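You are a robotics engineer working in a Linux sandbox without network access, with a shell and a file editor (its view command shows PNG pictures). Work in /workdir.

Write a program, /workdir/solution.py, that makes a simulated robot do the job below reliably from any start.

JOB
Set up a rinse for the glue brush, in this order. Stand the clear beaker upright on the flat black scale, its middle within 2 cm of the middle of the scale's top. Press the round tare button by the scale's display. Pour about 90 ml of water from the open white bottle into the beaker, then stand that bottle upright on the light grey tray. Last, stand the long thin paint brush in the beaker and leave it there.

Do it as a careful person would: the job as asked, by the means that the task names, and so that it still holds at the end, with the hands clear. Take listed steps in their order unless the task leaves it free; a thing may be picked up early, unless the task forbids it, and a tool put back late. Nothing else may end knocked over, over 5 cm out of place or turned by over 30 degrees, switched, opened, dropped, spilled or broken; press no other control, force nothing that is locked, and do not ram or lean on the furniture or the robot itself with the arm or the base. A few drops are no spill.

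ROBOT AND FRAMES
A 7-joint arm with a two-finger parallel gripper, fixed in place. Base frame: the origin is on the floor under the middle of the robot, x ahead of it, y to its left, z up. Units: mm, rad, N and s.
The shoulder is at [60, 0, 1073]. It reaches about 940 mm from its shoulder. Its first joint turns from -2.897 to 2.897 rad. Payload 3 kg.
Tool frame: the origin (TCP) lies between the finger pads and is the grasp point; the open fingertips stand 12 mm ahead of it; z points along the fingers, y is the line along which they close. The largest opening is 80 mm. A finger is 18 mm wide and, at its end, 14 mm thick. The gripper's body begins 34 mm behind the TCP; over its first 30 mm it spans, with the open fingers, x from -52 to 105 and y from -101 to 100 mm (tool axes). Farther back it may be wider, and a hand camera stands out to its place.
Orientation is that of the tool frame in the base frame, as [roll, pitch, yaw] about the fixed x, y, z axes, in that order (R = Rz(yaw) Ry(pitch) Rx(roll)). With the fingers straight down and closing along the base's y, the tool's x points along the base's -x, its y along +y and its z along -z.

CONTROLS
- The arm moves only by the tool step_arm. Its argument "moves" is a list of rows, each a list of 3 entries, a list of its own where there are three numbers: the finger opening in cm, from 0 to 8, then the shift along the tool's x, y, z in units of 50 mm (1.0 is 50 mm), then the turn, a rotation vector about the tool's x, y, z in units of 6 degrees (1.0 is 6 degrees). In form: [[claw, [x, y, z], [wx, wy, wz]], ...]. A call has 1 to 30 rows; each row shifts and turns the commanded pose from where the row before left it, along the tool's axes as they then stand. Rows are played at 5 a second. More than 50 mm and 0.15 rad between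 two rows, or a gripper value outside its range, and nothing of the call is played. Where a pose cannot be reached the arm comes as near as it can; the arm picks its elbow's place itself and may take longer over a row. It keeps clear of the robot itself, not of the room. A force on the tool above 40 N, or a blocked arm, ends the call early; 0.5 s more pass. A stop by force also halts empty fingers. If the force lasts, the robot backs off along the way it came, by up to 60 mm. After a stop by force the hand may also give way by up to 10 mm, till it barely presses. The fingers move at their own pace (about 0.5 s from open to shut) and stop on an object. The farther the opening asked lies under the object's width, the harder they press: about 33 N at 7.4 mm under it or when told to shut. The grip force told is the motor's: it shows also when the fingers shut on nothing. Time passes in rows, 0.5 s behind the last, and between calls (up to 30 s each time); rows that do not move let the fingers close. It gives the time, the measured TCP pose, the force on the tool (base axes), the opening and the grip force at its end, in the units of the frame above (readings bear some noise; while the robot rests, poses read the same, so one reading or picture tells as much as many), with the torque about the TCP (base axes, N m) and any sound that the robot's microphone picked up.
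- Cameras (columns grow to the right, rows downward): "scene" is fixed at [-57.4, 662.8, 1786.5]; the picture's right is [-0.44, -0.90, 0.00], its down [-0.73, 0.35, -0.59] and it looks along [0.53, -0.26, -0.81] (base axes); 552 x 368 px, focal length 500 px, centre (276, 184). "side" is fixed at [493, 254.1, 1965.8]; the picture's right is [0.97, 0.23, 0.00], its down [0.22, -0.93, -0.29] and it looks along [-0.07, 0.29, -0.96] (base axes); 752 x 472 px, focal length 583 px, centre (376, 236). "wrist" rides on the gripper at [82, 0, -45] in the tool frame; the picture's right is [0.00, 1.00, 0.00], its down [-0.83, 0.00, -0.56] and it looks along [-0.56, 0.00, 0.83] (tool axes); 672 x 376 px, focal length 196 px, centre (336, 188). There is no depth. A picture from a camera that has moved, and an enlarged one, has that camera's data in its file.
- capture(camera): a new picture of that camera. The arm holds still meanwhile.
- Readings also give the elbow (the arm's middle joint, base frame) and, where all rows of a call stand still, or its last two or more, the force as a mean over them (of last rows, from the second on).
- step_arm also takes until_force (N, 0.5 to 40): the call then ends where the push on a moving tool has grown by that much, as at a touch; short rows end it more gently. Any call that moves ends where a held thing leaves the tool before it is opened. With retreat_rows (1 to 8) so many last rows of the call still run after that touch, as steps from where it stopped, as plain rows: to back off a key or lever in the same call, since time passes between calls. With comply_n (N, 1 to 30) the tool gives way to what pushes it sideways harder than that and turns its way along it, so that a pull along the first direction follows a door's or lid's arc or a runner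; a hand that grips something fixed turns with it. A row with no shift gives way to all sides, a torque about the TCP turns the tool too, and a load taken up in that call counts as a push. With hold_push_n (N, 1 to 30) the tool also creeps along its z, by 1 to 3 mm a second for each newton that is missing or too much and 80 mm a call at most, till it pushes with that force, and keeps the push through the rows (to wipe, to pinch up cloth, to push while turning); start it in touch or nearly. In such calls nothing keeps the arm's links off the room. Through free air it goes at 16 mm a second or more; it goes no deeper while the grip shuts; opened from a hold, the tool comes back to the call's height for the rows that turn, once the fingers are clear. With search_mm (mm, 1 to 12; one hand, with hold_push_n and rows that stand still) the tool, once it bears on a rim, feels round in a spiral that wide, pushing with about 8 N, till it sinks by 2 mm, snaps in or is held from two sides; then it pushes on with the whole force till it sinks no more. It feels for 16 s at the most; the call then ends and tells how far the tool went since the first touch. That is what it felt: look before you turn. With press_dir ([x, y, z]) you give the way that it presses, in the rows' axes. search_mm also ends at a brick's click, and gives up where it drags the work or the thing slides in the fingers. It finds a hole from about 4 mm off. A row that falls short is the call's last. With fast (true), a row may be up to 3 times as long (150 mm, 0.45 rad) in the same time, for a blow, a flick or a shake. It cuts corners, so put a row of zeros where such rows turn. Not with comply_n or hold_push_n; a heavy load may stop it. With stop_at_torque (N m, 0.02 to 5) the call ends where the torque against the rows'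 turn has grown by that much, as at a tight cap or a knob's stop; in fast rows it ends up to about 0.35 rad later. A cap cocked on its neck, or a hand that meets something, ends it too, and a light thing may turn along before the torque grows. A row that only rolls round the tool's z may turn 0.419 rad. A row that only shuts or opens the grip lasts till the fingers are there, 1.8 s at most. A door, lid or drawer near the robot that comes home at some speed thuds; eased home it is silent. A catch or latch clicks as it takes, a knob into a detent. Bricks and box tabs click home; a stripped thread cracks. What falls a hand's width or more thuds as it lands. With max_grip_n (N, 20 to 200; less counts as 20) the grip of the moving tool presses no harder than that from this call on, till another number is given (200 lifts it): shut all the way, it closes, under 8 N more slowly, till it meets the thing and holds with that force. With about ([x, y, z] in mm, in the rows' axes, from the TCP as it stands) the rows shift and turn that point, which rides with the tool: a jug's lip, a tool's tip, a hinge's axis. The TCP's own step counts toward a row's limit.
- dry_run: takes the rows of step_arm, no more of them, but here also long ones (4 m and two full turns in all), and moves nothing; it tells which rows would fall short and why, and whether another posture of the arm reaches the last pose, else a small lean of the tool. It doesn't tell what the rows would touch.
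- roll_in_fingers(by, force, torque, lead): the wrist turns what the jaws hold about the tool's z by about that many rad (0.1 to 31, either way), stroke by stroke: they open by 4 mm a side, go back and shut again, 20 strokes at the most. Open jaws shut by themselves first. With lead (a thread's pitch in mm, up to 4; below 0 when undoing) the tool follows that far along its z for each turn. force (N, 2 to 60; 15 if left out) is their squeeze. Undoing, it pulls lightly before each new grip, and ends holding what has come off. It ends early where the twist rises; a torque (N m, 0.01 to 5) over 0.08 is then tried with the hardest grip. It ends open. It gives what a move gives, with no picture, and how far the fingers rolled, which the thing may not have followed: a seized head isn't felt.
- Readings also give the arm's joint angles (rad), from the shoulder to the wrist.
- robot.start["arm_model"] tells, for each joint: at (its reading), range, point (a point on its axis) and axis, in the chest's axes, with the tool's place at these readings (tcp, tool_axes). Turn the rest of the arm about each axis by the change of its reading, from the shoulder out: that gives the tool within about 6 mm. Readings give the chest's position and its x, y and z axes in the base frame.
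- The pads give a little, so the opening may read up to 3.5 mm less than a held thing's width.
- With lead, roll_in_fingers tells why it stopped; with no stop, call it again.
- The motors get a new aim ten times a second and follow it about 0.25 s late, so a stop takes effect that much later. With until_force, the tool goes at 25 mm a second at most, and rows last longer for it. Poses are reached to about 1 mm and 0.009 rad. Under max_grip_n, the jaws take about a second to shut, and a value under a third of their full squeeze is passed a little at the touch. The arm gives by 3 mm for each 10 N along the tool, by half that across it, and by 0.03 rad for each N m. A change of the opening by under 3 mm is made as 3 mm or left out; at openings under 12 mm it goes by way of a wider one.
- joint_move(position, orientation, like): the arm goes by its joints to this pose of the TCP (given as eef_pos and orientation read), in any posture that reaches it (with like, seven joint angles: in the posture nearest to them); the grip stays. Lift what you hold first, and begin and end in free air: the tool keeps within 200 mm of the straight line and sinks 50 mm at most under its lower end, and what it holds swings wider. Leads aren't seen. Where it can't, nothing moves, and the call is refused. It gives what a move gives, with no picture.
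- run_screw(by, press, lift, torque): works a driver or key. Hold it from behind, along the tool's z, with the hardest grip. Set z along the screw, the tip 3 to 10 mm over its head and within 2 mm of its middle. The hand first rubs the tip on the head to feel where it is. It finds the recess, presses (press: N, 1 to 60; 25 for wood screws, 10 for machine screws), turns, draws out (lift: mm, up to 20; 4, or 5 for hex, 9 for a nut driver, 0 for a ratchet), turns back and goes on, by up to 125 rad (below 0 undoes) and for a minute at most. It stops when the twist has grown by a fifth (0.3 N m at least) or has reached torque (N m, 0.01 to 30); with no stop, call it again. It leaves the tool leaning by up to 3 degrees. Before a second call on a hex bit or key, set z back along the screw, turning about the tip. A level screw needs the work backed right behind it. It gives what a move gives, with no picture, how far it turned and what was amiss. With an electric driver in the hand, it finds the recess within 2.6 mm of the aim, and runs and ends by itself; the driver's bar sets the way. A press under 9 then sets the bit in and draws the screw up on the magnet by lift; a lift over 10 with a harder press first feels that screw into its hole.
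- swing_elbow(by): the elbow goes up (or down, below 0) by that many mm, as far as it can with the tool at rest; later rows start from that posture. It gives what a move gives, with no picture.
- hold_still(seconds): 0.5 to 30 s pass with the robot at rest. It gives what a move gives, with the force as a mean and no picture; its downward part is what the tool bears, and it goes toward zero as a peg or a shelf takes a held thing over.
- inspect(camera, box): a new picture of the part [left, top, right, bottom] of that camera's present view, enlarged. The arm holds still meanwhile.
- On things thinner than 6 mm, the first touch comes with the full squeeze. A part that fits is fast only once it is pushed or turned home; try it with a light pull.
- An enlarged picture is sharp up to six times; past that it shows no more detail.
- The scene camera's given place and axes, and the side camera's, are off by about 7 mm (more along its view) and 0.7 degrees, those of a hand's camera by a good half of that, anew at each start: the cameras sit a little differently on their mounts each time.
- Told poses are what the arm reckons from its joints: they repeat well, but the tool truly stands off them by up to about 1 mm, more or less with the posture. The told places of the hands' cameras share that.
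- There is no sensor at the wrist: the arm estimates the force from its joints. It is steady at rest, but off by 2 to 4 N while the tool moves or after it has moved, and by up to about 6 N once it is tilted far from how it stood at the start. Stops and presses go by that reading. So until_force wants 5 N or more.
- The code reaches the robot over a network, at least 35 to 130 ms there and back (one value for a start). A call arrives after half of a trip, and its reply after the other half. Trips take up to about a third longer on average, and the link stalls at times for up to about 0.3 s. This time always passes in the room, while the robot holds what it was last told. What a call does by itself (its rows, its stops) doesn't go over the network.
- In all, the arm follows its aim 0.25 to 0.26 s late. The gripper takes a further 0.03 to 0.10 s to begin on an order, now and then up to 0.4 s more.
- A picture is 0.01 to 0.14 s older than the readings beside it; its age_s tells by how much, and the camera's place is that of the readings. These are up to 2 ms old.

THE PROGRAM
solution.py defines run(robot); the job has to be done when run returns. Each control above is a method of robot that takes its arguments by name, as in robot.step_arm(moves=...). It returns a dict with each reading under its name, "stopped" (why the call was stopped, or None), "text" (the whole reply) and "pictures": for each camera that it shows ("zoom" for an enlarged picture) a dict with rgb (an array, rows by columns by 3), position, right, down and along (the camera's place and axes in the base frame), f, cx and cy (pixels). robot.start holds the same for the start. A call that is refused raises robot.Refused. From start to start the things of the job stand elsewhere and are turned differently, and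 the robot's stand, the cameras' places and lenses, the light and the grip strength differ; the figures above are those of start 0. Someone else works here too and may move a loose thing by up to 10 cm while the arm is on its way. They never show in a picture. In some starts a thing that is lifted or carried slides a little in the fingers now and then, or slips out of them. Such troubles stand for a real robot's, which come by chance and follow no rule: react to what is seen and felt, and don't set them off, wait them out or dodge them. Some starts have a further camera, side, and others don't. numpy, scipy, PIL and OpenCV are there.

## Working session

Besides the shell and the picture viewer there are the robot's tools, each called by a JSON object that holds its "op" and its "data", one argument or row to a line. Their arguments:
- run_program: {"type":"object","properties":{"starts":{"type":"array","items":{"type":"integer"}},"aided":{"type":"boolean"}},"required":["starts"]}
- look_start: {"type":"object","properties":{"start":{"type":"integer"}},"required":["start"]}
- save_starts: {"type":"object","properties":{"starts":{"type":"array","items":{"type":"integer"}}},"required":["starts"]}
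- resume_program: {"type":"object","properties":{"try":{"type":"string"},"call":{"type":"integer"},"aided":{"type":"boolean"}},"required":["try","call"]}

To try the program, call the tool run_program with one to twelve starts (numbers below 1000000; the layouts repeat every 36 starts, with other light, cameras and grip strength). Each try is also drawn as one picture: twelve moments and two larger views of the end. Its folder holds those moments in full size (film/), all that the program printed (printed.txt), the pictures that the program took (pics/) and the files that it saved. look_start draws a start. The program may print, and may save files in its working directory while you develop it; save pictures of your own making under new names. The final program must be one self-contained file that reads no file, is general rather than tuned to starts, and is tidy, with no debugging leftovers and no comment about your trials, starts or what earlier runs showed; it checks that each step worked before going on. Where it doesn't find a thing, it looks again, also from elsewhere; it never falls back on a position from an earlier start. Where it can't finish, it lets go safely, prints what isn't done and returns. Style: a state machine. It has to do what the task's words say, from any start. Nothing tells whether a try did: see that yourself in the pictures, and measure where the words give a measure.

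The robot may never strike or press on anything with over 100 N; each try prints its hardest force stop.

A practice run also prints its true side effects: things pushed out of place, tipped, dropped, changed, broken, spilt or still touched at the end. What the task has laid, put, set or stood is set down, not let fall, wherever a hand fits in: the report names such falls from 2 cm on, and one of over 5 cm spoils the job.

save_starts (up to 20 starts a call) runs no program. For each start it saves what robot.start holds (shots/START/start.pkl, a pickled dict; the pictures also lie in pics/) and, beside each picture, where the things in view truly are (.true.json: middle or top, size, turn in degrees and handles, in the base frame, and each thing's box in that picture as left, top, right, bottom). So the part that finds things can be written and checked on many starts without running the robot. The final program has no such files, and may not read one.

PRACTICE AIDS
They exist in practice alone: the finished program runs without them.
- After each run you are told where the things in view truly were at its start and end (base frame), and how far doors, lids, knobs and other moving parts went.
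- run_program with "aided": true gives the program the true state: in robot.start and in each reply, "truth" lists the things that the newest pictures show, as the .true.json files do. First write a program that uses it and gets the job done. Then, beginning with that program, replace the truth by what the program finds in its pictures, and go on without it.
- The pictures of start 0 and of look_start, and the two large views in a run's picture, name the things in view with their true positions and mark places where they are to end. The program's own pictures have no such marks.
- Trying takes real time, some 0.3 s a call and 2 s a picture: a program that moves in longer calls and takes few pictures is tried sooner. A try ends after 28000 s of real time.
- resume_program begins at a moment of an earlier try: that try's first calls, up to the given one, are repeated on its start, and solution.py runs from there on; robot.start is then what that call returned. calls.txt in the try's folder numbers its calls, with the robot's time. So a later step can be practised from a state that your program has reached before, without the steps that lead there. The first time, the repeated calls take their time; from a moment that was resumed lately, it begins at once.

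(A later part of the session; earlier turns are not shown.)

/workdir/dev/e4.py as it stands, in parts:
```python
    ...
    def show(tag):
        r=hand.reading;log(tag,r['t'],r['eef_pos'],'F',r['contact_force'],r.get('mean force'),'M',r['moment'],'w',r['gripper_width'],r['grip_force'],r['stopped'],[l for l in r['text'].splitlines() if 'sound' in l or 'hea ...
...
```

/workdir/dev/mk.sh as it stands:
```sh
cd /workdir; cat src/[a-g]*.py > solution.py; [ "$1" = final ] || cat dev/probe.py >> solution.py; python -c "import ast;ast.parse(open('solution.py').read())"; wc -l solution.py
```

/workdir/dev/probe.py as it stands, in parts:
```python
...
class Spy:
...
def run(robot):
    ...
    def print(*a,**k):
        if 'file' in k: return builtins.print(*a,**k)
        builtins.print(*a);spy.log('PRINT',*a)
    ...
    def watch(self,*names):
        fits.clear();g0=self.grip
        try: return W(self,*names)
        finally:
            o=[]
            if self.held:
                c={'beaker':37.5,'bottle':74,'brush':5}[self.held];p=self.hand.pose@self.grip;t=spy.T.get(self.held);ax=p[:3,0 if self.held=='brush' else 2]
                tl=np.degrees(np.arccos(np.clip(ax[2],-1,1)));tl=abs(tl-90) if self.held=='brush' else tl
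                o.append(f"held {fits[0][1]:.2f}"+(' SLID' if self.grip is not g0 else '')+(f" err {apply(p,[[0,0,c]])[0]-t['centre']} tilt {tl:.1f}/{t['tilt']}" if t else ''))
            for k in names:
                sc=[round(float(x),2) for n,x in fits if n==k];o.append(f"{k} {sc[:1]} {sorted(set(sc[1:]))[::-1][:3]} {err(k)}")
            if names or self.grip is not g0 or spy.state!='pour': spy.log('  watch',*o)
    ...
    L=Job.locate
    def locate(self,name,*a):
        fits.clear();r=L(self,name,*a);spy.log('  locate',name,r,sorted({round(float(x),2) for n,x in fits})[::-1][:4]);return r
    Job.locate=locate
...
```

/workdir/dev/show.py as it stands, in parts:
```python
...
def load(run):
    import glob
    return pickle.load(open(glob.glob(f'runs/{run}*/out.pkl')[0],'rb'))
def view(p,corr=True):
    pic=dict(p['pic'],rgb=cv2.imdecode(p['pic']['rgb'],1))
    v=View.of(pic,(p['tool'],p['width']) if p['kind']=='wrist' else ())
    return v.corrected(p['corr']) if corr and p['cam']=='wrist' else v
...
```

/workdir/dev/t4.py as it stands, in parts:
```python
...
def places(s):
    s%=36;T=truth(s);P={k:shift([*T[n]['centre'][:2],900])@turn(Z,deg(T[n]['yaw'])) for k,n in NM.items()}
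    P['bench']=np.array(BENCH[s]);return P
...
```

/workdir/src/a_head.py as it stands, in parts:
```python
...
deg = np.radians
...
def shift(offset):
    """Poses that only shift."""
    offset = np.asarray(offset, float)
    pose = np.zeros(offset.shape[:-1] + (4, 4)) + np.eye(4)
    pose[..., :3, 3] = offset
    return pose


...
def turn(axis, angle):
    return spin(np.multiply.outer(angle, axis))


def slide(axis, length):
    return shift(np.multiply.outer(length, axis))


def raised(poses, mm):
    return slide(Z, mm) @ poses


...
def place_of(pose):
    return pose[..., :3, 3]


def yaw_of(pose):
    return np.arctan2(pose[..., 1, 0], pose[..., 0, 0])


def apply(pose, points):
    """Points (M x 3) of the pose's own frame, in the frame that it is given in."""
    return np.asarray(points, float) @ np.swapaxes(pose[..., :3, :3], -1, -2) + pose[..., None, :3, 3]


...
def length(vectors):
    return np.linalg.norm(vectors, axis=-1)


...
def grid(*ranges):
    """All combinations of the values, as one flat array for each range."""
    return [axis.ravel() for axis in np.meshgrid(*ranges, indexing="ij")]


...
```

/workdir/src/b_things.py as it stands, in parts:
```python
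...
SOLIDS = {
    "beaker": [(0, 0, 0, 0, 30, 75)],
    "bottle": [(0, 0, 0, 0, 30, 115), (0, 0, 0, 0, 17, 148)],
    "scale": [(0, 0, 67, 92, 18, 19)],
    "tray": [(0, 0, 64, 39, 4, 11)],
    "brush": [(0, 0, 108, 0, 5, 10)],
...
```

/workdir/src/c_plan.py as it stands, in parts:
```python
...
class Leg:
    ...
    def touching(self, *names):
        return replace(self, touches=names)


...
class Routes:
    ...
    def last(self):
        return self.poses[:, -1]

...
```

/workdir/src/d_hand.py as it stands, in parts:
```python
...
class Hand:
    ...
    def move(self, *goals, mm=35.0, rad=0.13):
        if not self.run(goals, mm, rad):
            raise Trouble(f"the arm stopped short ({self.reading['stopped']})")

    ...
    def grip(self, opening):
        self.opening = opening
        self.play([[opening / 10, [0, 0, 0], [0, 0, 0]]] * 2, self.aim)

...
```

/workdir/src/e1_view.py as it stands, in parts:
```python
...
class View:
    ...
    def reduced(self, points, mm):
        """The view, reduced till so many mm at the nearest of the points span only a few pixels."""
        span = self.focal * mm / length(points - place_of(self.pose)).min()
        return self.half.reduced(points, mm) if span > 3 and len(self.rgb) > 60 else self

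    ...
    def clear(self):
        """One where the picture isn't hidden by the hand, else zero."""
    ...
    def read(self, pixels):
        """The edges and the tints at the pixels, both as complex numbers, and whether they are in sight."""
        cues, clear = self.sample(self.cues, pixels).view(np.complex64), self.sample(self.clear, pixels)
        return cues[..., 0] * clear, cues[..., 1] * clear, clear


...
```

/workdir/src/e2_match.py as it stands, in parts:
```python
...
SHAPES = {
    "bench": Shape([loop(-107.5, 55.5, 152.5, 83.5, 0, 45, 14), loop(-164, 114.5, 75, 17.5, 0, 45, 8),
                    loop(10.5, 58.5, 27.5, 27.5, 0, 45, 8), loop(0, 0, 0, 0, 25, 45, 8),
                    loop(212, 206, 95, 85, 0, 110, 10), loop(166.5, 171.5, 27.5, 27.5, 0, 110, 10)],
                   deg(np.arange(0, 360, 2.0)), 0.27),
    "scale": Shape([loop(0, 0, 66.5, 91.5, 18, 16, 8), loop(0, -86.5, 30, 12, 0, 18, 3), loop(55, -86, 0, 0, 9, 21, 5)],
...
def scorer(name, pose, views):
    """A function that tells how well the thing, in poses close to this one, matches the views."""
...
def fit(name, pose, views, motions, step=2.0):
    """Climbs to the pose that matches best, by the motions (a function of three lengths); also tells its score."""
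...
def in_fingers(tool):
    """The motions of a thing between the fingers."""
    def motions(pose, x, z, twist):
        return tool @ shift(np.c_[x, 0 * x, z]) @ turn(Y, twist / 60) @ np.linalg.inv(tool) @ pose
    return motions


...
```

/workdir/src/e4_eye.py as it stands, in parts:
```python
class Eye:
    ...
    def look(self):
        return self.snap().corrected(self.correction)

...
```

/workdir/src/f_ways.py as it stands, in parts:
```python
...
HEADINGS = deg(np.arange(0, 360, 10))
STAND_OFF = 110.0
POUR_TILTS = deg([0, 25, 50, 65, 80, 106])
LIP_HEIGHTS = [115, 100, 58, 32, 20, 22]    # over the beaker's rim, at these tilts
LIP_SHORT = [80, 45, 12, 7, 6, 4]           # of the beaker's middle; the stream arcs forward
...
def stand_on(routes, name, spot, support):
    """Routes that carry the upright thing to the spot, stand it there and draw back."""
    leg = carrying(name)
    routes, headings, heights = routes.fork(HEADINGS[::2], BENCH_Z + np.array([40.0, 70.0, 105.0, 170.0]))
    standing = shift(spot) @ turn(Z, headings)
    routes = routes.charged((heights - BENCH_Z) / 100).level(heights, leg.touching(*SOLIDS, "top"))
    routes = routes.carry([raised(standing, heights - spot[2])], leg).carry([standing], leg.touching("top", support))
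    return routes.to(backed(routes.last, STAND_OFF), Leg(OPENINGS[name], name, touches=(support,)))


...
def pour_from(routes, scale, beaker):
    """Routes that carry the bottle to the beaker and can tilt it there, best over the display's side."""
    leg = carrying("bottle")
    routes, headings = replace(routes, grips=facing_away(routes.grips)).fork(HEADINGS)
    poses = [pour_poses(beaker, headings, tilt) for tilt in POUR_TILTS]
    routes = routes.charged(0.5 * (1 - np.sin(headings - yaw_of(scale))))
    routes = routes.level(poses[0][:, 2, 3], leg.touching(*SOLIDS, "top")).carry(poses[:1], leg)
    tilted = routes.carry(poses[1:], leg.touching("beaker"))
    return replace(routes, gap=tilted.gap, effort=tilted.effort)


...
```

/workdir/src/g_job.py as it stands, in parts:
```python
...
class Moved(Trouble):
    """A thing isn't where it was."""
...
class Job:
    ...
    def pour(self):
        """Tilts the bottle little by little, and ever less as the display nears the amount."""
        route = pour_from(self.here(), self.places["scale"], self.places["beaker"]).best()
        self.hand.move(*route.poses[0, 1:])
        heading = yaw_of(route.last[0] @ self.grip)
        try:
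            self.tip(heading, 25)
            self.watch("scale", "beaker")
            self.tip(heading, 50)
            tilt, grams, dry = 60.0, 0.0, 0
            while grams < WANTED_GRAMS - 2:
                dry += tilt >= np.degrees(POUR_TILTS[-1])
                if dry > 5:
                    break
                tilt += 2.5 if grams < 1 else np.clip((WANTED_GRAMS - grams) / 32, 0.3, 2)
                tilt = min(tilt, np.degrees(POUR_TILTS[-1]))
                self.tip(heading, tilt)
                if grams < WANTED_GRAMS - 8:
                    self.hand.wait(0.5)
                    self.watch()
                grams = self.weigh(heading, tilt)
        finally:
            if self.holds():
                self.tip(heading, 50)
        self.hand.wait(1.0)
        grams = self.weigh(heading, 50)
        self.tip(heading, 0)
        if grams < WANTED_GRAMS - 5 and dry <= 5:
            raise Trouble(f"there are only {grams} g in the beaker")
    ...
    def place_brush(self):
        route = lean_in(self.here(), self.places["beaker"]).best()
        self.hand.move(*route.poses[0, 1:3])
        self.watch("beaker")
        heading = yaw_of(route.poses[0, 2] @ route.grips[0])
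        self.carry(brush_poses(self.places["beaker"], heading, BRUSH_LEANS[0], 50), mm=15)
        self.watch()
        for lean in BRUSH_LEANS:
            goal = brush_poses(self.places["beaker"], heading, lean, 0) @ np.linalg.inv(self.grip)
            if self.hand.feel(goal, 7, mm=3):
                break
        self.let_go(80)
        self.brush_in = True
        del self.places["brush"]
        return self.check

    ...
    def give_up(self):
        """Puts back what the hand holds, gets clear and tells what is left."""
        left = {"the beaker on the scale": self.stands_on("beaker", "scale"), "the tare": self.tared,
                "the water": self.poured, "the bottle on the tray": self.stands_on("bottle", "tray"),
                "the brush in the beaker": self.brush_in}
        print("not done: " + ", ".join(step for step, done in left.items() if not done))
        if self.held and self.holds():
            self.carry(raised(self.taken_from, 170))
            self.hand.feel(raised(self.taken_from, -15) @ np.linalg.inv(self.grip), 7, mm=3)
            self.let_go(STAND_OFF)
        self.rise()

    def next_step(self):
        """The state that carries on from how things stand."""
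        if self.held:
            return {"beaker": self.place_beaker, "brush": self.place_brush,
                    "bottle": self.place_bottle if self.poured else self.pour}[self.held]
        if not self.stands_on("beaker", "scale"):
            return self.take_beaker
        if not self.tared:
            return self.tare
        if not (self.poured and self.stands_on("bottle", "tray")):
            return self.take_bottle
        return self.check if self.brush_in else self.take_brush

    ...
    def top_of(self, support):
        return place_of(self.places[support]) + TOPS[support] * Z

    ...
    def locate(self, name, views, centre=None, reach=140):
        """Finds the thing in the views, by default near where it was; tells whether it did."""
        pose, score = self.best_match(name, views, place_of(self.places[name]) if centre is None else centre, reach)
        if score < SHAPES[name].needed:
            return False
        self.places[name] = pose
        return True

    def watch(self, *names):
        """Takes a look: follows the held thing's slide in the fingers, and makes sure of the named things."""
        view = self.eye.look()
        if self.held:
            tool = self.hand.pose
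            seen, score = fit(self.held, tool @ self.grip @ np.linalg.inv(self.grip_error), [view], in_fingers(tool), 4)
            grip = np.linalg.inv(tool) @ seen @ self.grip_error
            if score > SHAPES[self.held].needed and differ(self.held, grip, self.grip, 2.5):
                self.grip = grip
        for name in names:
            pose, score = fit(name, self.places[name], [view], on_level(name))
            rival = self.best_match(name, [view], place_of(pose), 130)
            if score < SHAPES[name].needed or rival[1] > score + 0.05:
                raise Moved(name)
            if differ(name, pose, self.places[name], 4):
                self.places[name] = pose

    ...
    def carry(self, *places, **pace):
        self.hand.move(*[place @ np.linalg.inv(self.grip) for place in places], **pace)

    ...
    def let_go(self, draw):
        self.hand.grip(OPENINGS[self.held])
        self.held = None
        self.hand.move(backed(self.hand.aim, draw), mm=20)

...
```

View /workdir/dev/out.png

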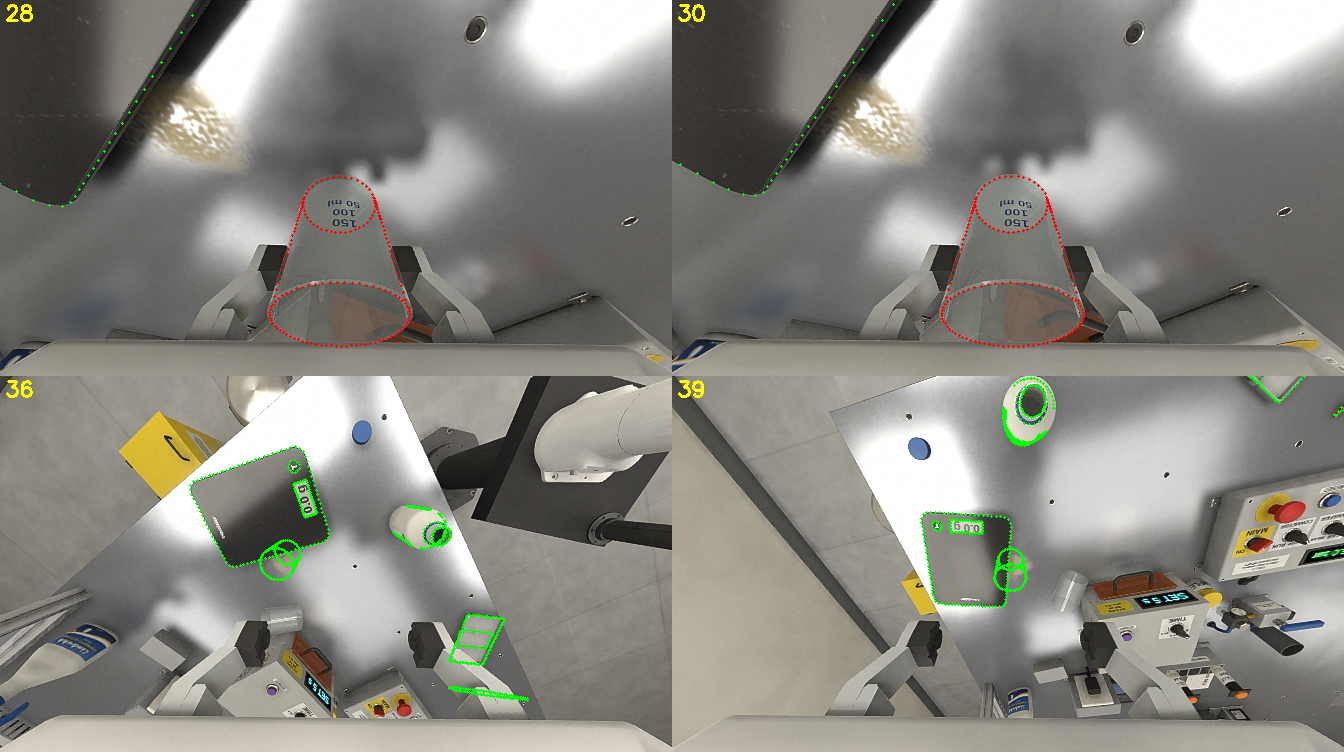

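{"op": "run_program", "data": {
  "starts": [1,2,3,6],
  "aided": true
}}

```text
start 1: the program ran to its end; ended at 304 s after 225 calls; force stops 0; side effects: spilled 7 ml or g; something was spilt; picture: runs/014_start1/film.png
truly, at the start (base frame, mm): beaker middle [437.0, 286.0, 938.0], turned 18.0 degrees; bench scale middle [667.0, 343.0, 909.0], turned -12.0 degrees; bench scale tare button middle [703.0, 248.0, 919.0], slid to -0.0 (shut 0.0, open 2.0); rinse water bottle middle [499.0, 199.0, 974.0], turned 9.0 degrees; parts tray middle [335.0, 530.0, 905.0], turned 96.0 degrees; small paint brush middle [58.0, 614.0, 905.0], turned 150.0 degrees; lid middle [552.0, 127.0, 908.0], turned -45.0 degrees
truly, at the end (base frame, mm): beaker middle [663.0, 344.0, 956.0], turned 37.0 degrees; bench scale middle [667.0, 343.0, 909.0], turned -12.0 degrees; bench scale tare button middle [703.0, 248.0, 919.0], slid to -0.0 (shut 0.0, open 2.0); rinse water bottle middle [469.0, 200.0, 974.0], turned 59.0 degrees; parts tray middle [335.0, 530.0, 905.0], turned 96.0 degrees; small paint brush middle [58.0, 614.0, 905.0], turned 150.0 degrees; lid middle [552.0, 127.0, 908.0], turned -45.0 degrees
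truly, parts that move: bench scale tare button slides from 0 (shut) to 2 (open) mm: -0 at the start, -0 to 1.5 on the way, -0 at the end; purple start button slides from 0 (shut) to 3 (open) mm: -0 at the start, -0 to -0 on the way, -0 at the end; cure time dial turns from 0 (shut) to 110 (open) degrees: 0 at the start, 0 to 0 on the way, 0 at the end; curing drawer slides from 0 (shut) to 115 (open) mm: 0 at the start, 0 to 0 on the way, 0 at the end; red emergency stop button slides from 0 (shut) to 6 (open) mm: 0 at the start, 0 to 0 on the way, 0 at the end; main switch turns from 0 (shut) to 90 (open) degrees: 90 at the start, 90 to 90 on the way, 90 at the end; conveyor switch turns from 0 (shut) to 70 (open) degrees: 0 at the start, 0 to 0 on the way, 0 at the end; blue reset button slides from 0 (shut) to 3 (open) mm: -0 at the start, -0 to -0 on the way, -0 at the end
poured 112.3 g
place_bottle: the tray isn't where it was
place_bottle: the tray isn't where it was
place_bottle: the tray isn't where it was
place_bottle: the tray isn't where it was
place_bottle: the tray isn't where it was
place_bottle: the tray isn't where it was
not done: the bottle on the tray, the brush in the beaker

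start 2: the program ran to its end; ended at 258 s after 167 calls; force stops 0; side effects: spilled 58 ml or g; something was spilt; picture: runs/014_start2/film.png
truly, at the start (base frame, mm): beaker middle [456.0, 465.0, 938.0], turned -37.0 degrees; bench scale middle [663.0, 409.0, 909.0], turned -63.0 degrees; bench scale tare button middle [612.0, 321.0, 919.0], slid to -0.0 (shut 0.0, open 2.0); rinse water bottle middle [396.0, 219.0, 974.0], turned 86.0 degrees; parts tray middle [241.0, 642.0, 905.0], turned 133.0 degrees; small paint brush middle [202.0, 438.0, 905.0], turned -52.0 degrees; lid middle [552.0, 127.0, 908.0], turned -45.0 degrees
truly, at the end (base frame, mm): beaker middle [661.0, 412.0, 956.0], turned -38.0 degrees; bench scale middle [663.0, 409.0, 909.0], turned -63.0 degrees; bench scale tare button middle [612.0, 321.0, 919.0], slid to -0.0 (shut 0.0, open 2.0); rinse water bottle middle [363.0, 219.0, 974.0], turned 161.0 degrees; parts tray middle [241.0, 642.0, 905.0], turned 133.0 degrees; small paint brush middle [202.0, 438.0, 905.0], turned -52.0 degrees; lid middle [552.0, 127.0, 908.0], turned -45.0 degrees
truly, parts that move: bench scale tare button slides from 0 (shut) to 2 (open) mm: -0 at the start, -0 to 1.4 on the way, -0 at the end; purple start button slides from 0 (shut) to 3 (open) mm: -0 at the start, -0 to -0 on the way, -0 at the end; cure time dial turns from 0 (shut) to 110 (open) degrees: 0 at the start, 0 to 0 on the way, 0 at the end; curing drawer slides from 0 (shut) to 115 (open) mm: 0 at the start, 0 to 0 on the way, 0 at the end; red emergency stop button slides from 0 (shut) to 6 (open) mm: 0 at the start, 0 to 0 on the way, 0 at the end; main switch turns from 0 (shut) to 90 (open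) degrees: 90 at the start, 90 to 90 on the way, 90 at the end; conveyor switch turns from 0 (shut) to 70 (open) degrees: 0 at the start, 0 to 0 on the way, 0 at the end; blue reset button slides from 0 (shut) to 3 (open) mm: -0 at the start, -0 to -0 on the way, -0 at the end
poured 113.5 g
place_bottle: the tray isn't where it was
place_bottle: the tray isn't where it was
place_bottle: the tray isn't where it was
place_bottle: the tray isn't where it was
place_bottle: the tray isn't where it was
place_bottle: the tray isn't where it was
not done: the bottle on the tray, the brush in the beaker

start 3: the program ran to its end; ended at 270 s after 168 calls; force stops 0; side effects: spilled 36 ml or g; something was spilt; picture: runs/014_start3/film.png
truly, at the start (base frame, mm): beaker middle [432.0, 622.0, 938.0], turned 54.0 degrees; bench scale middle [663.0, 419.0, 909.0], turned 3.0 degrees; bench scale tare button middle [723.0, 336.0, 919.0], slid to -0.0 (shut 0.0, open 2.0); rinse water bottle middle [346.0, 419.0, 974.0], turned -162.0 degrees; parts tray middle [250.0, 537.0, 905.0], turned -62.0 degrees; small paint brush middle [40.0, 585.0, 905.0], turned 154.0 degrees
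truly, at the end (base frame, mm): beaker middle [663.0, 421.0, 956.0], turned 34.0 degrees; bench scale middle [663.0, 419.0, 909.0], turned 3.0 degrees; bench scale tare button middle [723.0, 336.0, 919.0], slid to -0.0 (shut 0.0, open 2.0); rinse water bottle middle [337.0, 415.0, 976.0], turned -131.0 degrees; parts tray middle [250.0, 537.0, 905.0], turned -62.0 degrees; small paint brush middle [40.0, 585.0, 905.0], turned 154.0 degrees; red emergency stop button middle [320.0, 667.0, 965.0], slid to 0.0 (shut 0.0, open 6.0); blue reset button middle [267.0, 727.0, 950.0], slid to -0.0 (shut 0.0, open 3.0); main switch middle [369.0, 701.0, 954.0], turned to 90.0 degrees (shut 0.0, open 90.0); conveyor switch middle [327.0, 744.0, 954.0], turned to 0.0 degrees (shut 0.0, open 70.0); black camera button middle [232.0, 762.0, 950.0], slid to -0.0 (shut 0.0, open 3.0)
truly, parts that move: bench scale tare button slides from 0 (shut) to 2 (open) mm: -0 at the start, -0 to 1.4 on the way, -0 at the end; purple start button slides from 0 (shut) to 3 (open) mm: -0 at the start, -0 to -0 on the way, -0 at the end; cure time dial turns from 0 (shut) to 110 (open) degrees: 0 at the start, 0 to 0 on the way, 0 at the end; curing drawer slides from 0 (shut) to 115 (open) mm: 0 at the start, 0 to 0 on the way, 0 at the end; red emergency stop button slides from 0 (shut) to 6 (open) mm: 0 at the start, 0 to 0 on the way, 0 at the end; main switch turns from 0 (shut) to 90 (open) degrees: 90 at the start, 90 to 90 on the way, 90 at the end; conveyor switch turns from 0 (shut) to 70 (open) degrees: 0 at the start, 0 to 0 on the way, 0 at the end; blue reset button slides from 0 (shut) to 3 (open) mm: -0 at the start, -0 to -0 on the way, -0 at the end
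poured 126.5 g
place_bottle: the tray isn't where it was
place_bottle: the tray isn't where it was
place_bottle: the tray isn't where it was
place_bottle: the tray isn't where it was
place_bottle: the tray isn't where it was
place_bottle: the tray isn't where it was
not done: the beaker on the scale, the bottle on the tray, the brush in the beaker

start 6: the program ran to its end; ended at 307 s after 185 calls; force stops 0; side effects: none; picture: runs/014_start6/film.png
truly, at the start (base frame, mm): beaker middle [380.0, 409.0, 938.0], turned 151.0 degrees; bench scale middle [711.0, 363.0, 909.0], turned 0.0 degrees; bench scale tare button middle [766.0, 277.0, 919.0], slid to -0.0 (shut 0.0, open 2.0); rinse water bottle middle [435.0, 325.0, 974.0], turned 140.0 degrees; parts tray middle [177.0, 684.0, 905.0], turned 136.0 degrees; small paint brush middle [189.0, 472.0, 905.0], turned -45.0 degrees; red emergency stop button middle [356.0, 702.0, 965.0], slid to 0.0 (shut 0.0, open 6.0)
truly, at the end (base frame, mm): beaker middle [704.0, 371.0, 956.0], turned 152.0 degrees; bench scale middle [711.0, 363.0, 909.0], turned 0.0 degrees; bench scale tare button middle [766.0, 277.0, 919.0], slid to -0.0 (shut 0.0, open 2.0); rinse water bottle middle [406.0, 323.0, 974.0], turned -164.0 degrees; parts tray middle [177.0, 684.0, 905.0], turned 136.0 degrees; small paint brush middle [189.0, 472.0, 905.0], turned -45.0 degrees; lid middle [587.0, 163.0, 908.0], turned -45.0 degrees
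truly, parts that move: bench scale tare button slides from 0 (shut) to 2 (open) mm: -0 at the start, -0 to 1.4 on the way, -0 at the end; red emergency stop button slides from 0 (shut) to 6 (open) mm: 0 at the start, 0 to 0 on the way, 0 at the end; purple start button slides from 0 (shut) to 3 (open) mm: -0 at the start, -0 to -0 on the way, -0 at the end; cure time dial turns from 0 (shut) to 110 (open) degrees: 0 at the start, 0 to 0 on the way, 0 at the end; curing drawer slides from 0 (shut) to 115 (open) mm: 0 at the start, 0 to 0 on the way, 0 at the end; main switch turns from 0 (shut) to 90 (open) degrees: 90 at the start, 90 to 90 on the way, 90 at the end; blue reset button slides from 0 (shut) to 3 (open) mm: -0 at the start, -0 to -0 on the way, -0 at the end; conveyor switch turns from 0 (shut) to 70 (open) degrees: 0 at the start, 0 to 0 on the way, 0 at the end
place_beaker: the beaker isn't where it was
poured 89.6 g
place_bottle: the tray isn't where it was
place_bottle: the tray isn't where it was
place_bottle: the tray isn't where it was
place_bottle: the tray isn't where it was
place_bottle: the tray isn't where it was
place_bottle: the tray isn't where it was
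not done: the beaker on the scale, the bottle on the tray, the brush in the beaker
```

```bash
cd /workdir; for s in 1 2 3 6; do echo "== $s"; sed -n '/STATE pour/,/STATE recover/p' runs/014_start$s/log.txt | cut -c1-190 | sed 's/  grams /g/' | awk '{ if ($3 ~ /^g/) printf "%s %s@%s; ", $2,$3,$5; else print "\n" $0 }' | grep -v '^$' | head -24; done; grep -A3 'STATE place_beaker' runs/014_start6/log.txt | head; grep -B4 -m1 PRINT runs/014_start6/log.txt
```

```text
== 1
[61 127s] STATE pour cpu 80
[64 131s]   watch held 0.29 err [ 4.4 -2.7 -8.8] tilt 25.1/31 scale [0.64] [0.64, 0.26, 0.25] scale [ 0.1 -0.4] 0.1 beaker [0.56] [0.56, 0.26, 0.25] beaker [-1.7  0.9]
[68 138s]   watch held 0.21 SLID err [ -6.    3.5 -18.4] tilt 54.6/69
138s] gNone@54.6; 139s] g0.0@50.2; 142s] gNone@65.2; 144s] g0.0@50.3; 146s] gNone@67.7; 147s] gNone@65.3; 149s] g0.5@50.3; 
[94 152s]   watch held 0.19 SLID err [-12.    6.4 -18.6] tilt 67.4/84
152s] gNone@67.4; 153s] gNone@65.4; 155s] gNone@50.3; 158s] g13.7@25.5; 
[108 162s]   watch held 0.19 SLID err [ -3.8   2.4 -13.5] tilt 79.1/89
162s] gNone@79.1; 163s] gNone@65.1; 165s] g51.6@50.6; 168s] gNone@73.5; 169s] gNone@65.2; 171s] g51.6@50.4; 
[128 174s]   watch held 0.21 SLID err [-14.6   8.9 -19.8] tilt 68.9/85
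174s] gNone@68.9; 176s] gNone@65.2; 177s] g51.6@50.2; 
[138 180s]   watch held 0.26 SLID err [-20.3  11.2 -20.1] tilt 68.1/92
180s] gNone@68.1; 182s] gNone@65.2; 184s] gNone@50.2; 186s] g76.2@25.2; 190s] gNone@76.1; 192s] gNone@65.0; 194s] gNone@50.2; 196s] g112.3@25.4; 200s] gNone@50.5; 202s] g112.3@25.2; 
[171 204s] PRINT poured 112.3 g
[171 204s] STATE place_bottle cpu 88
[173 206s]   watch held 0.19 SLID err [  6.6  -2.3 -24. ] tilt 8.8/22 tray [0.17] [0.24, 0.17, 0.16] tray [ 0.8 -1.1] 0.6
[173 206s] PRINT place_bottle: the tray isn't where it was
[173 206s] STATE recover cpu 89
== 2
[61 126s] STATE pour cpu 82
[64 131s]   watch held 0.24 SLID err [  6.7  -2.9 -22.1] tilt 22.3/27 scale [0.64] [0.64, 0.29, 0.21] scale [-0.2  0.5] 0.6 beaker [0.54] [0.54, 0.35, 0.34] beaker [-1.4  0.5]
[68 138s]   watch held 0.27 SLID err [ -1.3   0.7 -11.2] tilt 61.1/68
138s] g0.0@61.1; 
[72 140s]   watch held 0.24 SLID err [-2.8  1.4 -5.6] tilt 69.8/72
140s] g0.0@69.8; 
[76 142s]   watch held 0.24 SLID err [ -5.2   3.1 -12.5] tilt 65.6/70
142s] g0.0@65.6; 144s] g0.0@69.9; 
[84 146s]   watch held 0.17 SLID err [ -1.8   1.  -11.4] tilt 69.5/76
146s] g0.0@69.5; 
[88 148s]   watch held 0.18 SLID err [ -6.8   4.7 -10.1] tilt 79.0/82
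148s] g9.7@79.0; 
[92 150s]   watch held 0.19 SLID err [ -1.9   1.1 -13.5] tilt 71.2/80
150s] g12.2@71.2; 
[96 152s]   watch held 0.16 SLID err [-16.1  10.   -8.3] tilt 83.4/88
152s] g50.6@83.4; 
[100 154s]   watch held 0.19 SLID err [-16.9  10.6 -18.3] tilt 72.6/84
154s] g59.5@72.6; 
[104 157s]   watch held 0.20 SLID err [-23.9  14.6 -20.4] tilt 70.7/93
157s] g76.1@70.7; 
[108 159s]   watch held 0.22 SLID err [-23.2  13.1 -17.6] tilt 79.2/104
159s] g108.5@79.2; 163s] g113.5@50.1; 
[113 166s] PRINT poured 113.5 g
[113 166s] STATE place_bottle cpu 87
== 3
[63 136s] STATE pour cpu 78
[66 141s]   watch held 0.24 SLID err [ 8.5 -4.8 -4.9] tilt 17.9/25 scale [0.61] [0.61, 0.27, 0.26] scale [ 2.5 -0.5] 0.0 beaker [0.51] [0.51, 0.18, 0.17] beaker [-1.   0.8]
148s] g0.0@62.6; 150s] g0.0@64.9; 
[78 152s]   watch held 0.23 SLID err [-0.3 -0.3 -0.6] tilt 73.5/75
152s] g0.0@73.5; 155s] g0.0@70.2; 157s] g0.0@72.5; 159s] g0.0@75.1; 162s] g0.0@77.3; 
[98 164s]   watch held 0.16 SLID err [-10.7   6.8 -14.8] tilt 69.6/81
164s] g6.0@69.6; 
[102 167s]   watch held 0.16 SLID err [-20.2  11.7 -20.5] tilt 74.3/94
167s] g74.5@74.3; 
[106 169s]   watch held 0.23 SLID err [-27.2  16.2 -14. ] tilt 77.5/102
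169s] gNone@77.5; 171s] g126.0@64.9; 174s] g126.5@50.1; 
[114 178s] PRINT poured 126.5 g
[114 178s] STATE place_bottle cpu 82
[116 181s]   watch held 0.30 SLID err [  8.8  -3.3 -29.5] tilt 0.9/24 tray [0.13] [0.18, 0.17, 0.16] tray [1.7 0.3] 0.1
[116 181s] PRINT place_bottle: the tray isn't where it was
[116 181s] STATE recover cpu 83
== 6
[71 158s] STATE pour cpu 84
[74 163s]   watch held 0.31 SLID err [ 7.8 -6.4 -7.3] tilt 18.4/25 scale [0.59] [0.59, 0.29, 0.25] scale [ 0.2 -0.2] -0.4 beaker [0.52] [0.52, 0.34, 0.21] beaker [-0. -1.]
[78 170s]   watch held 0.20 SLID err [ -4.1   3.9 -13.9] tilt 59.6/69
170s] g0.0@59.6; 
[82 173s]   watch held 0.25 SLID err [ 0.3 -0.7 -4.5] tilt 71.6/74
173s] g0.0@71.6; 
[86 176s]   watch held 0.17 SLID err [ -6.6   5.1 -14.9] tilt 68.8/70
176s] g0.0@68.8; 178s] g0.0@70.1; 
[94 180s]   watch held 0.19 SLID err [  4.5  -3.7 -16.6] tilt 59.7/74
180s] g0.0@59.7; 
[98 184s]   watch held 0.23 SLID err [-10.3   8.8 -14.1] tilt 77.9/89
184s] g37.6@77.9; 
[102 186s]   watch held 0.24 SLID err [-12.2  10.1 -15.9] tilt 75.9/88
186s] g52.1@75.9; 189s] g61.1@77.7; 191s] g71.2@78.8; 194s] g78.9@79.4; 196s] g81.6@79.4; 199s] g85.2@80.0; 200s] g86.5@80.4; 201s] g88.6@80.4; 205s] g89.6@49.9; 
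[131 208s] PRINT poured 89.6 g
[131 208s] STATE place_bottle cpu 89
[133 213s]   watch held 0.26 SLID err [ 20.3   0.5 -26. ] tilt 8.5/12 tray [0.05] [0.16, 0.15, 0.13] tray [1.7 1.3] -0.7
[133 213s] PRINT place_bottle: the tray isn't where it was
[133 213s] STATE recover cpu 90
[30 84s] STATE place_beaker cpu 68
[32 88s]   watch held 0.51 SLID err [ 6.8 -4.4 12.1] tilt 4.3/1 scale [0.66] [0.66, 0.23, 0.22] scale [0.2 0. ] -0.4
[34 92s]   watch held 0.55 err [ 7.4 -6.3 10.6] tilt 0.2/3 scale [0.64] [0.64, 0.28, 0.25] scale [0.2 0. ] -0.4
[36 96s] STOP step_arm stopped in row 4: the force on the tool changed by as much as was asked; the commanded pose now lies on the ro [706.6, 368.0, 980.1] [1.7, -0.5, 0.7] 58.8
[32 88s]   watch held 0.51 SLID err [ 6.8 -4.4 12.1] tilt 4.3/1 scale [0.66] [0.66, 0.23, 0.22] scale [0.2 0. ] -0.4
[34 92s]   watch held 0.55 err [ 7.4 -6.3 10.6] tilt 0.2/3 scale [0.64] [0.64, 0.28, 0.25] scale [0.2 0. ] -0.4
[36 96s] STOP step_arm stopped in row 4: the force on the tool changed by as much as was asked; the commanded pose now lies on the ro [706.6, 368.0, 980.1] [1.7, -0.5, 0.7] 58.8
[39 99s]   watch beaker [0.03] [0.49, 0.22, 0.2] beaker [ 7.2 -8. ]
[39 99s] PRINT place_beaker: the beaker isn't where it was
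```

```bash
cd /workdir; cat > dev/b4.py <<'E'
exec(open('dev/show.py').read().split("if __name__")[0])
for r in sys.argv[1:]:
    P=load(r);last=None;o=[]
    for p in P:
        if p['held'] and p['kind']=='wrist' and p['held'] in p['T']:
            T=p['tool'];t=p['T'][p['held']];c=apply(np.linalg.inv(T),[t['centre']])[0]
            tt=np.degrees(np.arctan2(T[2,0],-T[2,2]))
            cur=(p['held'],c)
            if last is None or last[0]!=cur[0] or length(last[1]-c)>1.8:
                o.append(f"[{p['n']} {p['held'][:3]} {c.round(0)} tool{tt:.0f} tilt{t['tilt']} w{p['width']}]");last=cur
    print(r,*o)
E
python dev/b4.py 012_start4 014_start1 014_start2 014_start3 014_start6; python dev/show.py 014_start2 59 61 64 72 96 108
```

```text
012_start4 [28 bea [ 2. -0. 15.] tool-0 tilt0 w57.8]
014_start1 [28 bea [-17.   0.  16.] tool42 tilt0 w57.3] [59 bot [-8.  0. 10.] tool60 tilt1 w59.5] [195 bot [-7. -1. 12.] tool45 tilt13 w59.1]
014_start2 [28 bea [ 1. -0. 15.] tool0 tilt0 w57.6] [59 bot [-7.  0.  9.] tool60 tilt0 w59.1]
014_start3 [28 bea [-5.  0. 15.] tool15 tilt0 w56.8] [61 bot [-8.  0.  9.] tool60 tilt0 w58.0]
014_start6 [28 bea [-16.  -0.  17.] tool42 tilt0 w58.8] [69 bot [-8.  1.  7.] tool60 tilt0 w58.5] [82 bot [-7. -0.  9.] tool-14 tilt74 w57.5]
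```

View /workdir/dev/out.png

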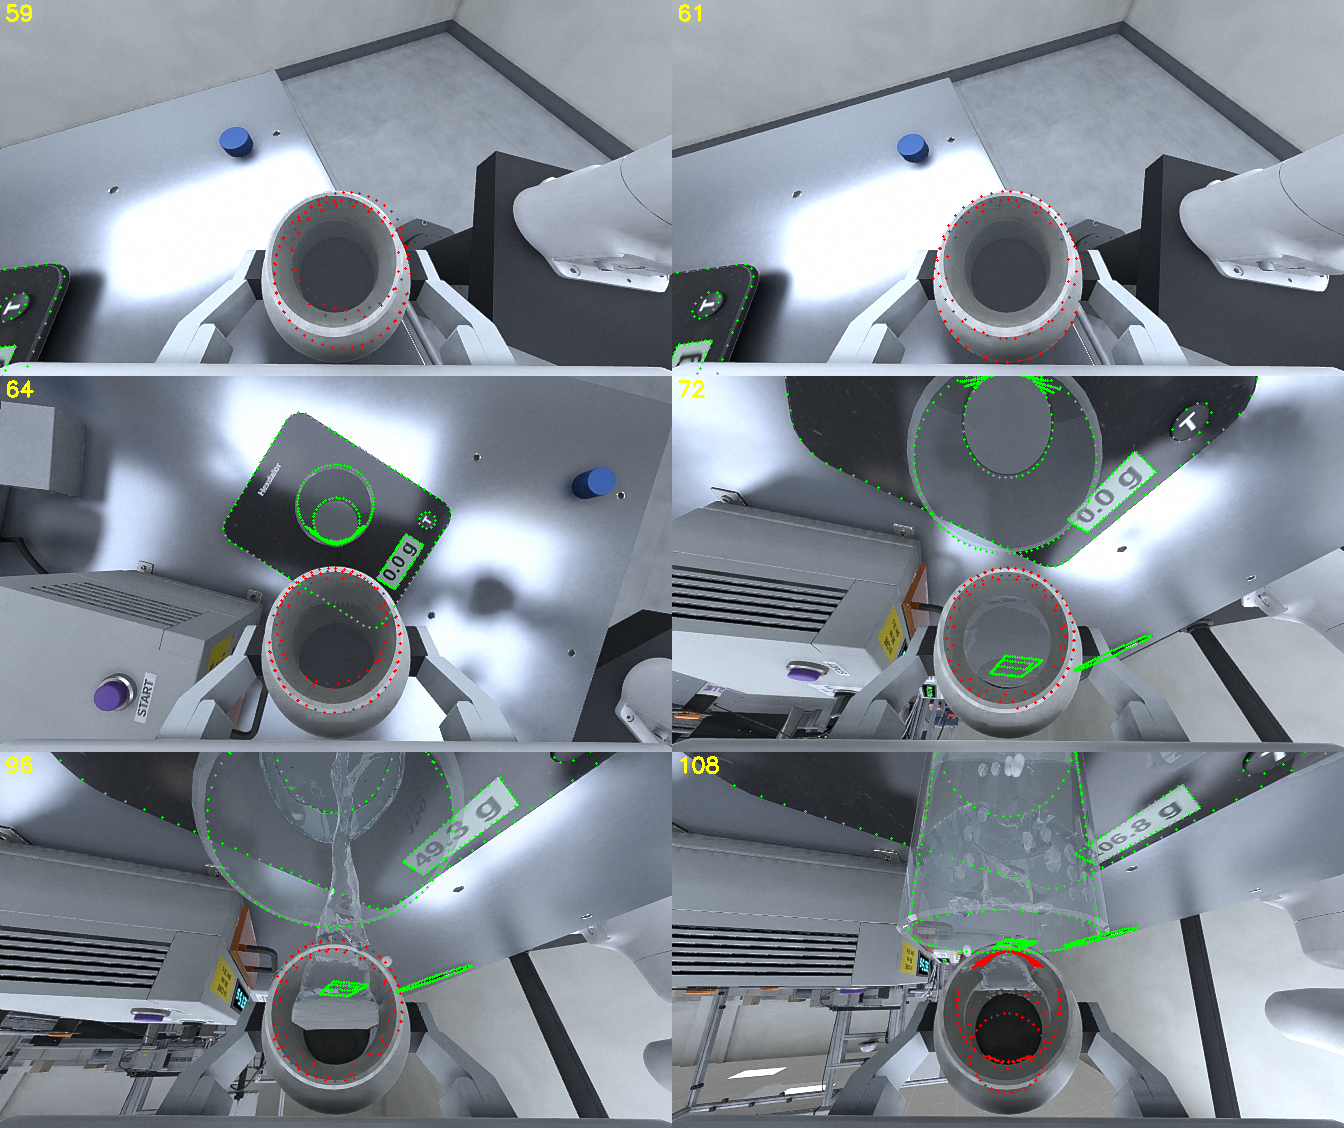

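```bash
cd /workdir; cat > dev/b5.py <<'E'
exec(open('dev/show.py').read().split("if __name__")[0])
def slid(name,grip,piv,ax):
    pad=np.array([0,0,5.5 if name=='bottle' else 0])
    return shift(pad)@turn(Y,piv)@shift(-pad)@grip@slide(X if name=='brush' else Z,ax)
for r in sys.argv[1:]:
    P=load(r);held=None
    for p in P:
        if p['kind']!='wrist': continue
        if not p['held']: held=None;continue
        v=view(p);T=p['tool'];name=p['held']
        if held!=name:
            held=name;g0=p['grip']
            seen,s=fit(name,T@g0,[v],lambda pose,*l: shift(np.transpose(l))@pose,1.5)
            err=np.linalg.inv(T)@seen@np.linalg.inv(g0)
            print('\n',r,name,'ref',f'{s:.2f}',place_of(err),end=': ');continue
        piv,ax=grid(deg(np.arange(-24,24.1,.75)),np.arange(-15,15.1,1))
        poses=T@err@slid(name,g0,piv,ax)
        pts=apply(T@g0,SHAPES[name].loops[0][:,:3])
        sc=scorer(name,T@err@g0,[v.reduced(pts,2)])(poses)
        i=sc.argmax();i0=len(sc)//2
        print(f"{p['n']}:{sc[i0]:.2f}/{sc[i]:.2f}({np.degrees(piv[i]):.0f},{ax[i]:.0f})",end=' ')
E
python dev/b5.py 012_start4 014_start1 014_start2 014_start3 014_start6
```

```text
 012_start4 beaker ref 0.27 [ 2.93 -0.42 -0.57]: 30:0.33/0.33(1,0) 32:0.38/0.38(-1,0) 34:0.40/0.40(-1,0) 
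 014_start1 beaker ref 0.36 [ 2.84 -0.52 -1.73]: 30:0.35/0.36(2,0) 32:0.53/0.58(2,-2) 34:0.53/0.58(2,-1) 
 014_start1 bottle ref 0.29 [ 2.63  0.3  -1.81]: 61:0.25/0.26(-2,-2) 64:0.19/0.26(-3,-2) 68:0.17/0.21(-1,-3) 77:0.15/0.17(-2,-1) 84:0.15/0.18(-2,-1) 94:0.17/0.18(-2,-1) 108:0.17/0.19(-2,-1) 118:0.16/0.19(-2,-1) 128:0.18/0.20(-2,-1) 138:0.18/0.21(-2,-2) 152:0.14/0.20(1,-2) 173:0.20/0.25(0,-3) 175:0.21/0.24(0,-3) 177:0.16/0.19(0,-4) 179:0.19/0.22(-1,-3) 182:0.19/0.22(0,-3) 184:0.19/0.22(1,-2) 186:0.18/0.21(0,-3) 188:0.16/0.20(-1,-3) 191:0.20/0.23(0,-2) 193:0.19/0.22(0,-3) 195:0.16/0.20(-1,-4) 197:0.16/0.21(-1,-4) 200:0.20/0.22(0,-3) 202:0.20/0.22(0,-2) 204:0.17/0.20(-1,-3) 206:0.17/0.20(-1,-4) 209:0.19/0.23(0,-3) 211:0.19/0.22(0,-3) 213:0.17/0.21(0,-3) 215:0.17/0.21(0,-3) 218:0.20/0.22(0,-2) 
 014_start2 beaker ref 0.11 [ 0.87 -1.28  0.57]: 30:0.17/0.21(1,1) 32:0.29/0.30(1,1) 34:0.30/0.30(0,0) 
 014_start2 bottle ref 0.31 [-0.78 -0.95  3.15]: 61:0.30/0.31(1,1) 64:0.15/0.19(4,14) 68:0.09/0.24(3,5) 72:0.09/0.21(3,5) 76:0.10/0.24(3,5) 80:0.10/0.20(3,6) 84:0.13/0.19(3,6) 88:0.11/0.15(3,6) 92:0.12/0.15(3,6) 96:0.10/0.15(4,-14) 100:0.12/0.15(2,3) 104:0.14/0.16(2,-2) 108:0.12/0.16(-8,-2) 115:0.10/0.17(-24,0) 117:0.11/0.18(-24,-1) 119:0.11/0.16(5,-15) 121:0.10/0.19(6,-15) 124:0.11/0.15(4,-15) 126:0.10/0.17(-24,-2) 128:0.11/0.15(4,-15) 130:0.11/0.17(5,-15) 133:0.12/0.15(4,-15) 135:0.11/0.15(-22,-7) 137:0.11/0.15(4,-15) 139:0.11/0.15(4,-15) 142:0.12/0.15(-20,-2) 144:0.12/0.15(-22,-6) 146:0.11/0.16(4,-15) 148:0.11/0.15(4,-15) 151:0.12/0.15(5,-15) 153:0.12/0.15(-22,-6) 155:0.11/0.15(4,-15) 157:0.11/0.17(5,-15) 160:0.12/0.14(-21,-3) 
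 014_start3 beaker ref 0.25 [ 0.61 -0.85  0.36]: 30:0.26/0.28(2,1) 32:0.22/0.23(0,-1) 34:0.30/0.33(2,2) 
 014_start3 bottle ref 0.28 [ 2.34 -0.51 -1.19]: 63:0.25/0.25(0,-1) 66:0.25/0.28(-1,2) 70:0.23/0.23(1,-1) 74:0.21/0.22(0,1) 78:0.20/0.21(1,-1) 82:0.22/0.22(0,0) 86:0.20/0.21(1,-1) 90:0.17/0.18(1,-1) 94:0.18/0.18(0,0) 98:0.14/0.15(1,0) 102:0.16/0.17(1,1) 106:0.16/0.17(2,3) 116:0.20/0.20(0,-1) 118:0.18/0.19(1,0) 120:0.16/0.17(1,-2) 122:0.21/0.21(0,0) 125:0.19/0.19(0,0) 127:0.18/0.19(-1,5) 129:0.15/0.16(0,-3) 131:0.20/0.20(0,0) 134:0.18/0.19(-1,7) 136:0.17/0.18(0,5) 138:0.15/0.16(1,-2) 140:0.20/0.20(0,0) 143:0.19/0.21(-1,2) 145:0.15/0.17(-1,1) 147:0.16/0.19(-1,2) 149:0.15/0.17(-2,3) 152:0.19/0.20(-1,8) 154:0.17/0.19(-2,6) 156:0.12/0.15(1,-15) 158:0.20/0.20(-1,0) 161:0.16/0.18(-2,6) 
 014_start6 beaker ref 0.25 [ 3.57  4.13 -4.34]: 30:0.30/0.31(1,5) 32:0.32/0.39(2,-10) 34:0.38/0.41(2,0) 
 014_start6 bottle ref 0.31 [-0.43 -0.14  0.39]: 71:0.32/0.32(0,0) 74:0.18/0.26(1,6) 78:0.15/0.22(2,1) 82:0.18/0.19(0,2) 86:0.17/0.19(-1,1) 90:0.15/0.18(-1,1) 94:0.17/0.20(-1,1) 98:0.18/0.21(-1,5) 102:0.17/0.20(-1,4) 106:0.18/0.21(-2,4) 110:0.17/0.21(-2,4) 114:0.18/0.21(-2,4) 118:0.17/0.21(-2,4) 122:0.17/0.20(-2,4) 133:0.15/0.17(0,3) 135:0.14/0.18(-1,2) 137:0.13/0.17(-1,2) 139:0.14/0.17(-2,5) 142:0.15/0.22(-2,2) 144:0.14/0.18(-1,2) 146:0.12/0.17(-1,2) 148:0.14/0.16(-1,1) 151:0.18/0.23(-2,2) 153:0.14/0.18(-1,2) 155:0.12/0.16(-1,2) 157:0.13/0.17(-2,0) 160:0.16/0.20(-1,2) 162:0.14/0.18(-1,1) 164:0.12/0.17(-1,2) 166:0.10/0.16(-2,6) 169:0.16/0.21(-1,2) 171:0.15/0.18(-1,1) 173:0.12/0.17(-2,1) 175:0.11/0.17(-2,6) 178:0.15/0.20(-1,2) 
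```

```bash
cd /workdir; python - <<'E'
s=open('src/g_job.py').read()
a=s.index("        if self.held:\n            tool = self.hand.pose\n            seen, score")
b=s.index("        for name in names:\n            pose, score = fit(name, self.places[name]")
s=s[:a]+s[b:]
s=s.replace("""        tool = self.hand.pose
        seen, _ = fit(name, tool @ self.grip, [self.eye.look()], in_fingers(tool), 1.5)
        self.grip_error = np.linalg.inv(seen) @ tool @ self.grip
""","""        self.watch()
""")
s=s.replace("""        self.hand.move(*route.poses[0, 1:3])
        self.watch(support)
        facing = turn(Z, yaw_of(route.poses[0, 3] @ self.grip))
        self.carry(raised(shift(self.top_of(support)) @ facing, 14), mm=12)
        self.watch(support)
""","""        self.hand.move(*route.poses[0, 1:3], mm=18, rad=0.1)
        self.watch(*[support][:name == "beaker"])
        facing = turn(Z, yaw_of(route.poses[0, 3] @ self.grip))
        self.carry(raised(shift(self.top_of(support)) @ facing, 14), mm=12)
        self.watch(*[support][:name == "beaker"])
""")
s=s.replace("""        self.hand.move(*route.poses[0, 1:])
        heading = yaw_of""","""        self.hand.move(*route.poses[0, 1:], mm=18, rad=0.1)
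        heading = yaw_of""")
s=s.replace("""        self.hand.move(*route.poses[0, 1:3])
        self.watch("beaker")""","""        self.hand.move(*route.poses[0, 1:3], mm=18, rad=0.1)
        self.watch("beaker")""")
s=s.replace("""        self.let_go(STAND_OFF)
        self.watch(name)
""","""        self.let_go(STAND_OFF)
        if not self.locate(name, [self.eye.look()], reach=40):
            raise Moved(name)
""")
open('src/g_job.py','w').write(s)
s=open('src/f_ways.py').read()
s=s.replace("np.array([40.0, 70.0, 105.0, 170.0])","np.array([32.0, 70.0, 105.0, 170.0])")
s=s.replace("""    routes = routes.carry([raised(standing, heights - spot[2])], leg).carry(""","""    routes = routes.carry([raised(standing, heights - spot[2])], leg.touching(*FLAT)).carry(""")
s=s.replace("""leg.touching(*SOLIDS, "top")).carry(poses[:1], leg)""","""leg.touching(*SOLIDS, "top")).carry(poses[:1], leg.touching(*FLAT))""")
s=s.replace("""tilted = routes.carry(poses[1:], leg.touching("beaker"))""","""tilted = routes.carry(poses[1:], leg.touching("beaker", *FLAT))""")
s=s.replace("LIP_HEIGHTS = [115, 100, 58,","LIP_HEIGHTS = [88, 88, 58,")
s=s.replace("STAND_OFF = 110.0\n","STAND_OFF = 110.0\nFLAT = (\"top\", \"scale\", \"tray\", \"brush\")    # what the lowest carrying height clears\n")
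open('src/f_ways.py','w').write(s)
s=open('dev/probe.py').read()
s=s.replace('f"held {fits[0][1]:.2f}"+','"held"+')
s=s.replace("def locate(self,name,*a):\n        fits.clear();r=L(self,name,*a)","def locate(self,name,*a,**k):\n        fits.clear();r=L(self,name,*a,**k)")
open('dev/probe.py','w').write(s)
E
sh dev/mk.sh; python dev/t4.py 0 1 13 28 30
```

```text
1449 solution.py
0 beaker c6.3 gap13 h-10 t30>h-45 t30 z70 2s | bottle c4.4 gap19 h-40 t60>h-30 t60 z32 2s | brush c3.2 gap34 h147 t25>h-130 t-47 z234 2s
1 beaker c3.3 gap40 h160 t-15>h-178 t-15 z105 4s | bottle c6.1 gap19 h130 t60>h120 t60 z170 3s | brush c3.1 gap34 h150 t25>h-100 t-47 z234 3s
13 beaker c4.7 gap18 h-140 t-15>h180 t-15 z70 5s | bottle c5.4 gap19 h-10 t60>h-50 t60 z32 5s | brush c3.8 gap26 h-145 t25>h130 t-47 z234 2s
28 beaker c7.0 gap14 h-40 t15>h-79 t15 z170 3s | bottle c4.5 gap19 h-40 t60>h-10 t60 z32 2s | brush c2.8 gap34 h64 t25>h-50 t-47 z234 1s
30 beaker c4.8 gap17 h80 t42>h71 t42 z32 4s | bottle c5.2 gap19 h90 t60>h100 t60 z105 3s | brush c6.1 gap20 h135 t10>h90 t82 z234 1s
```

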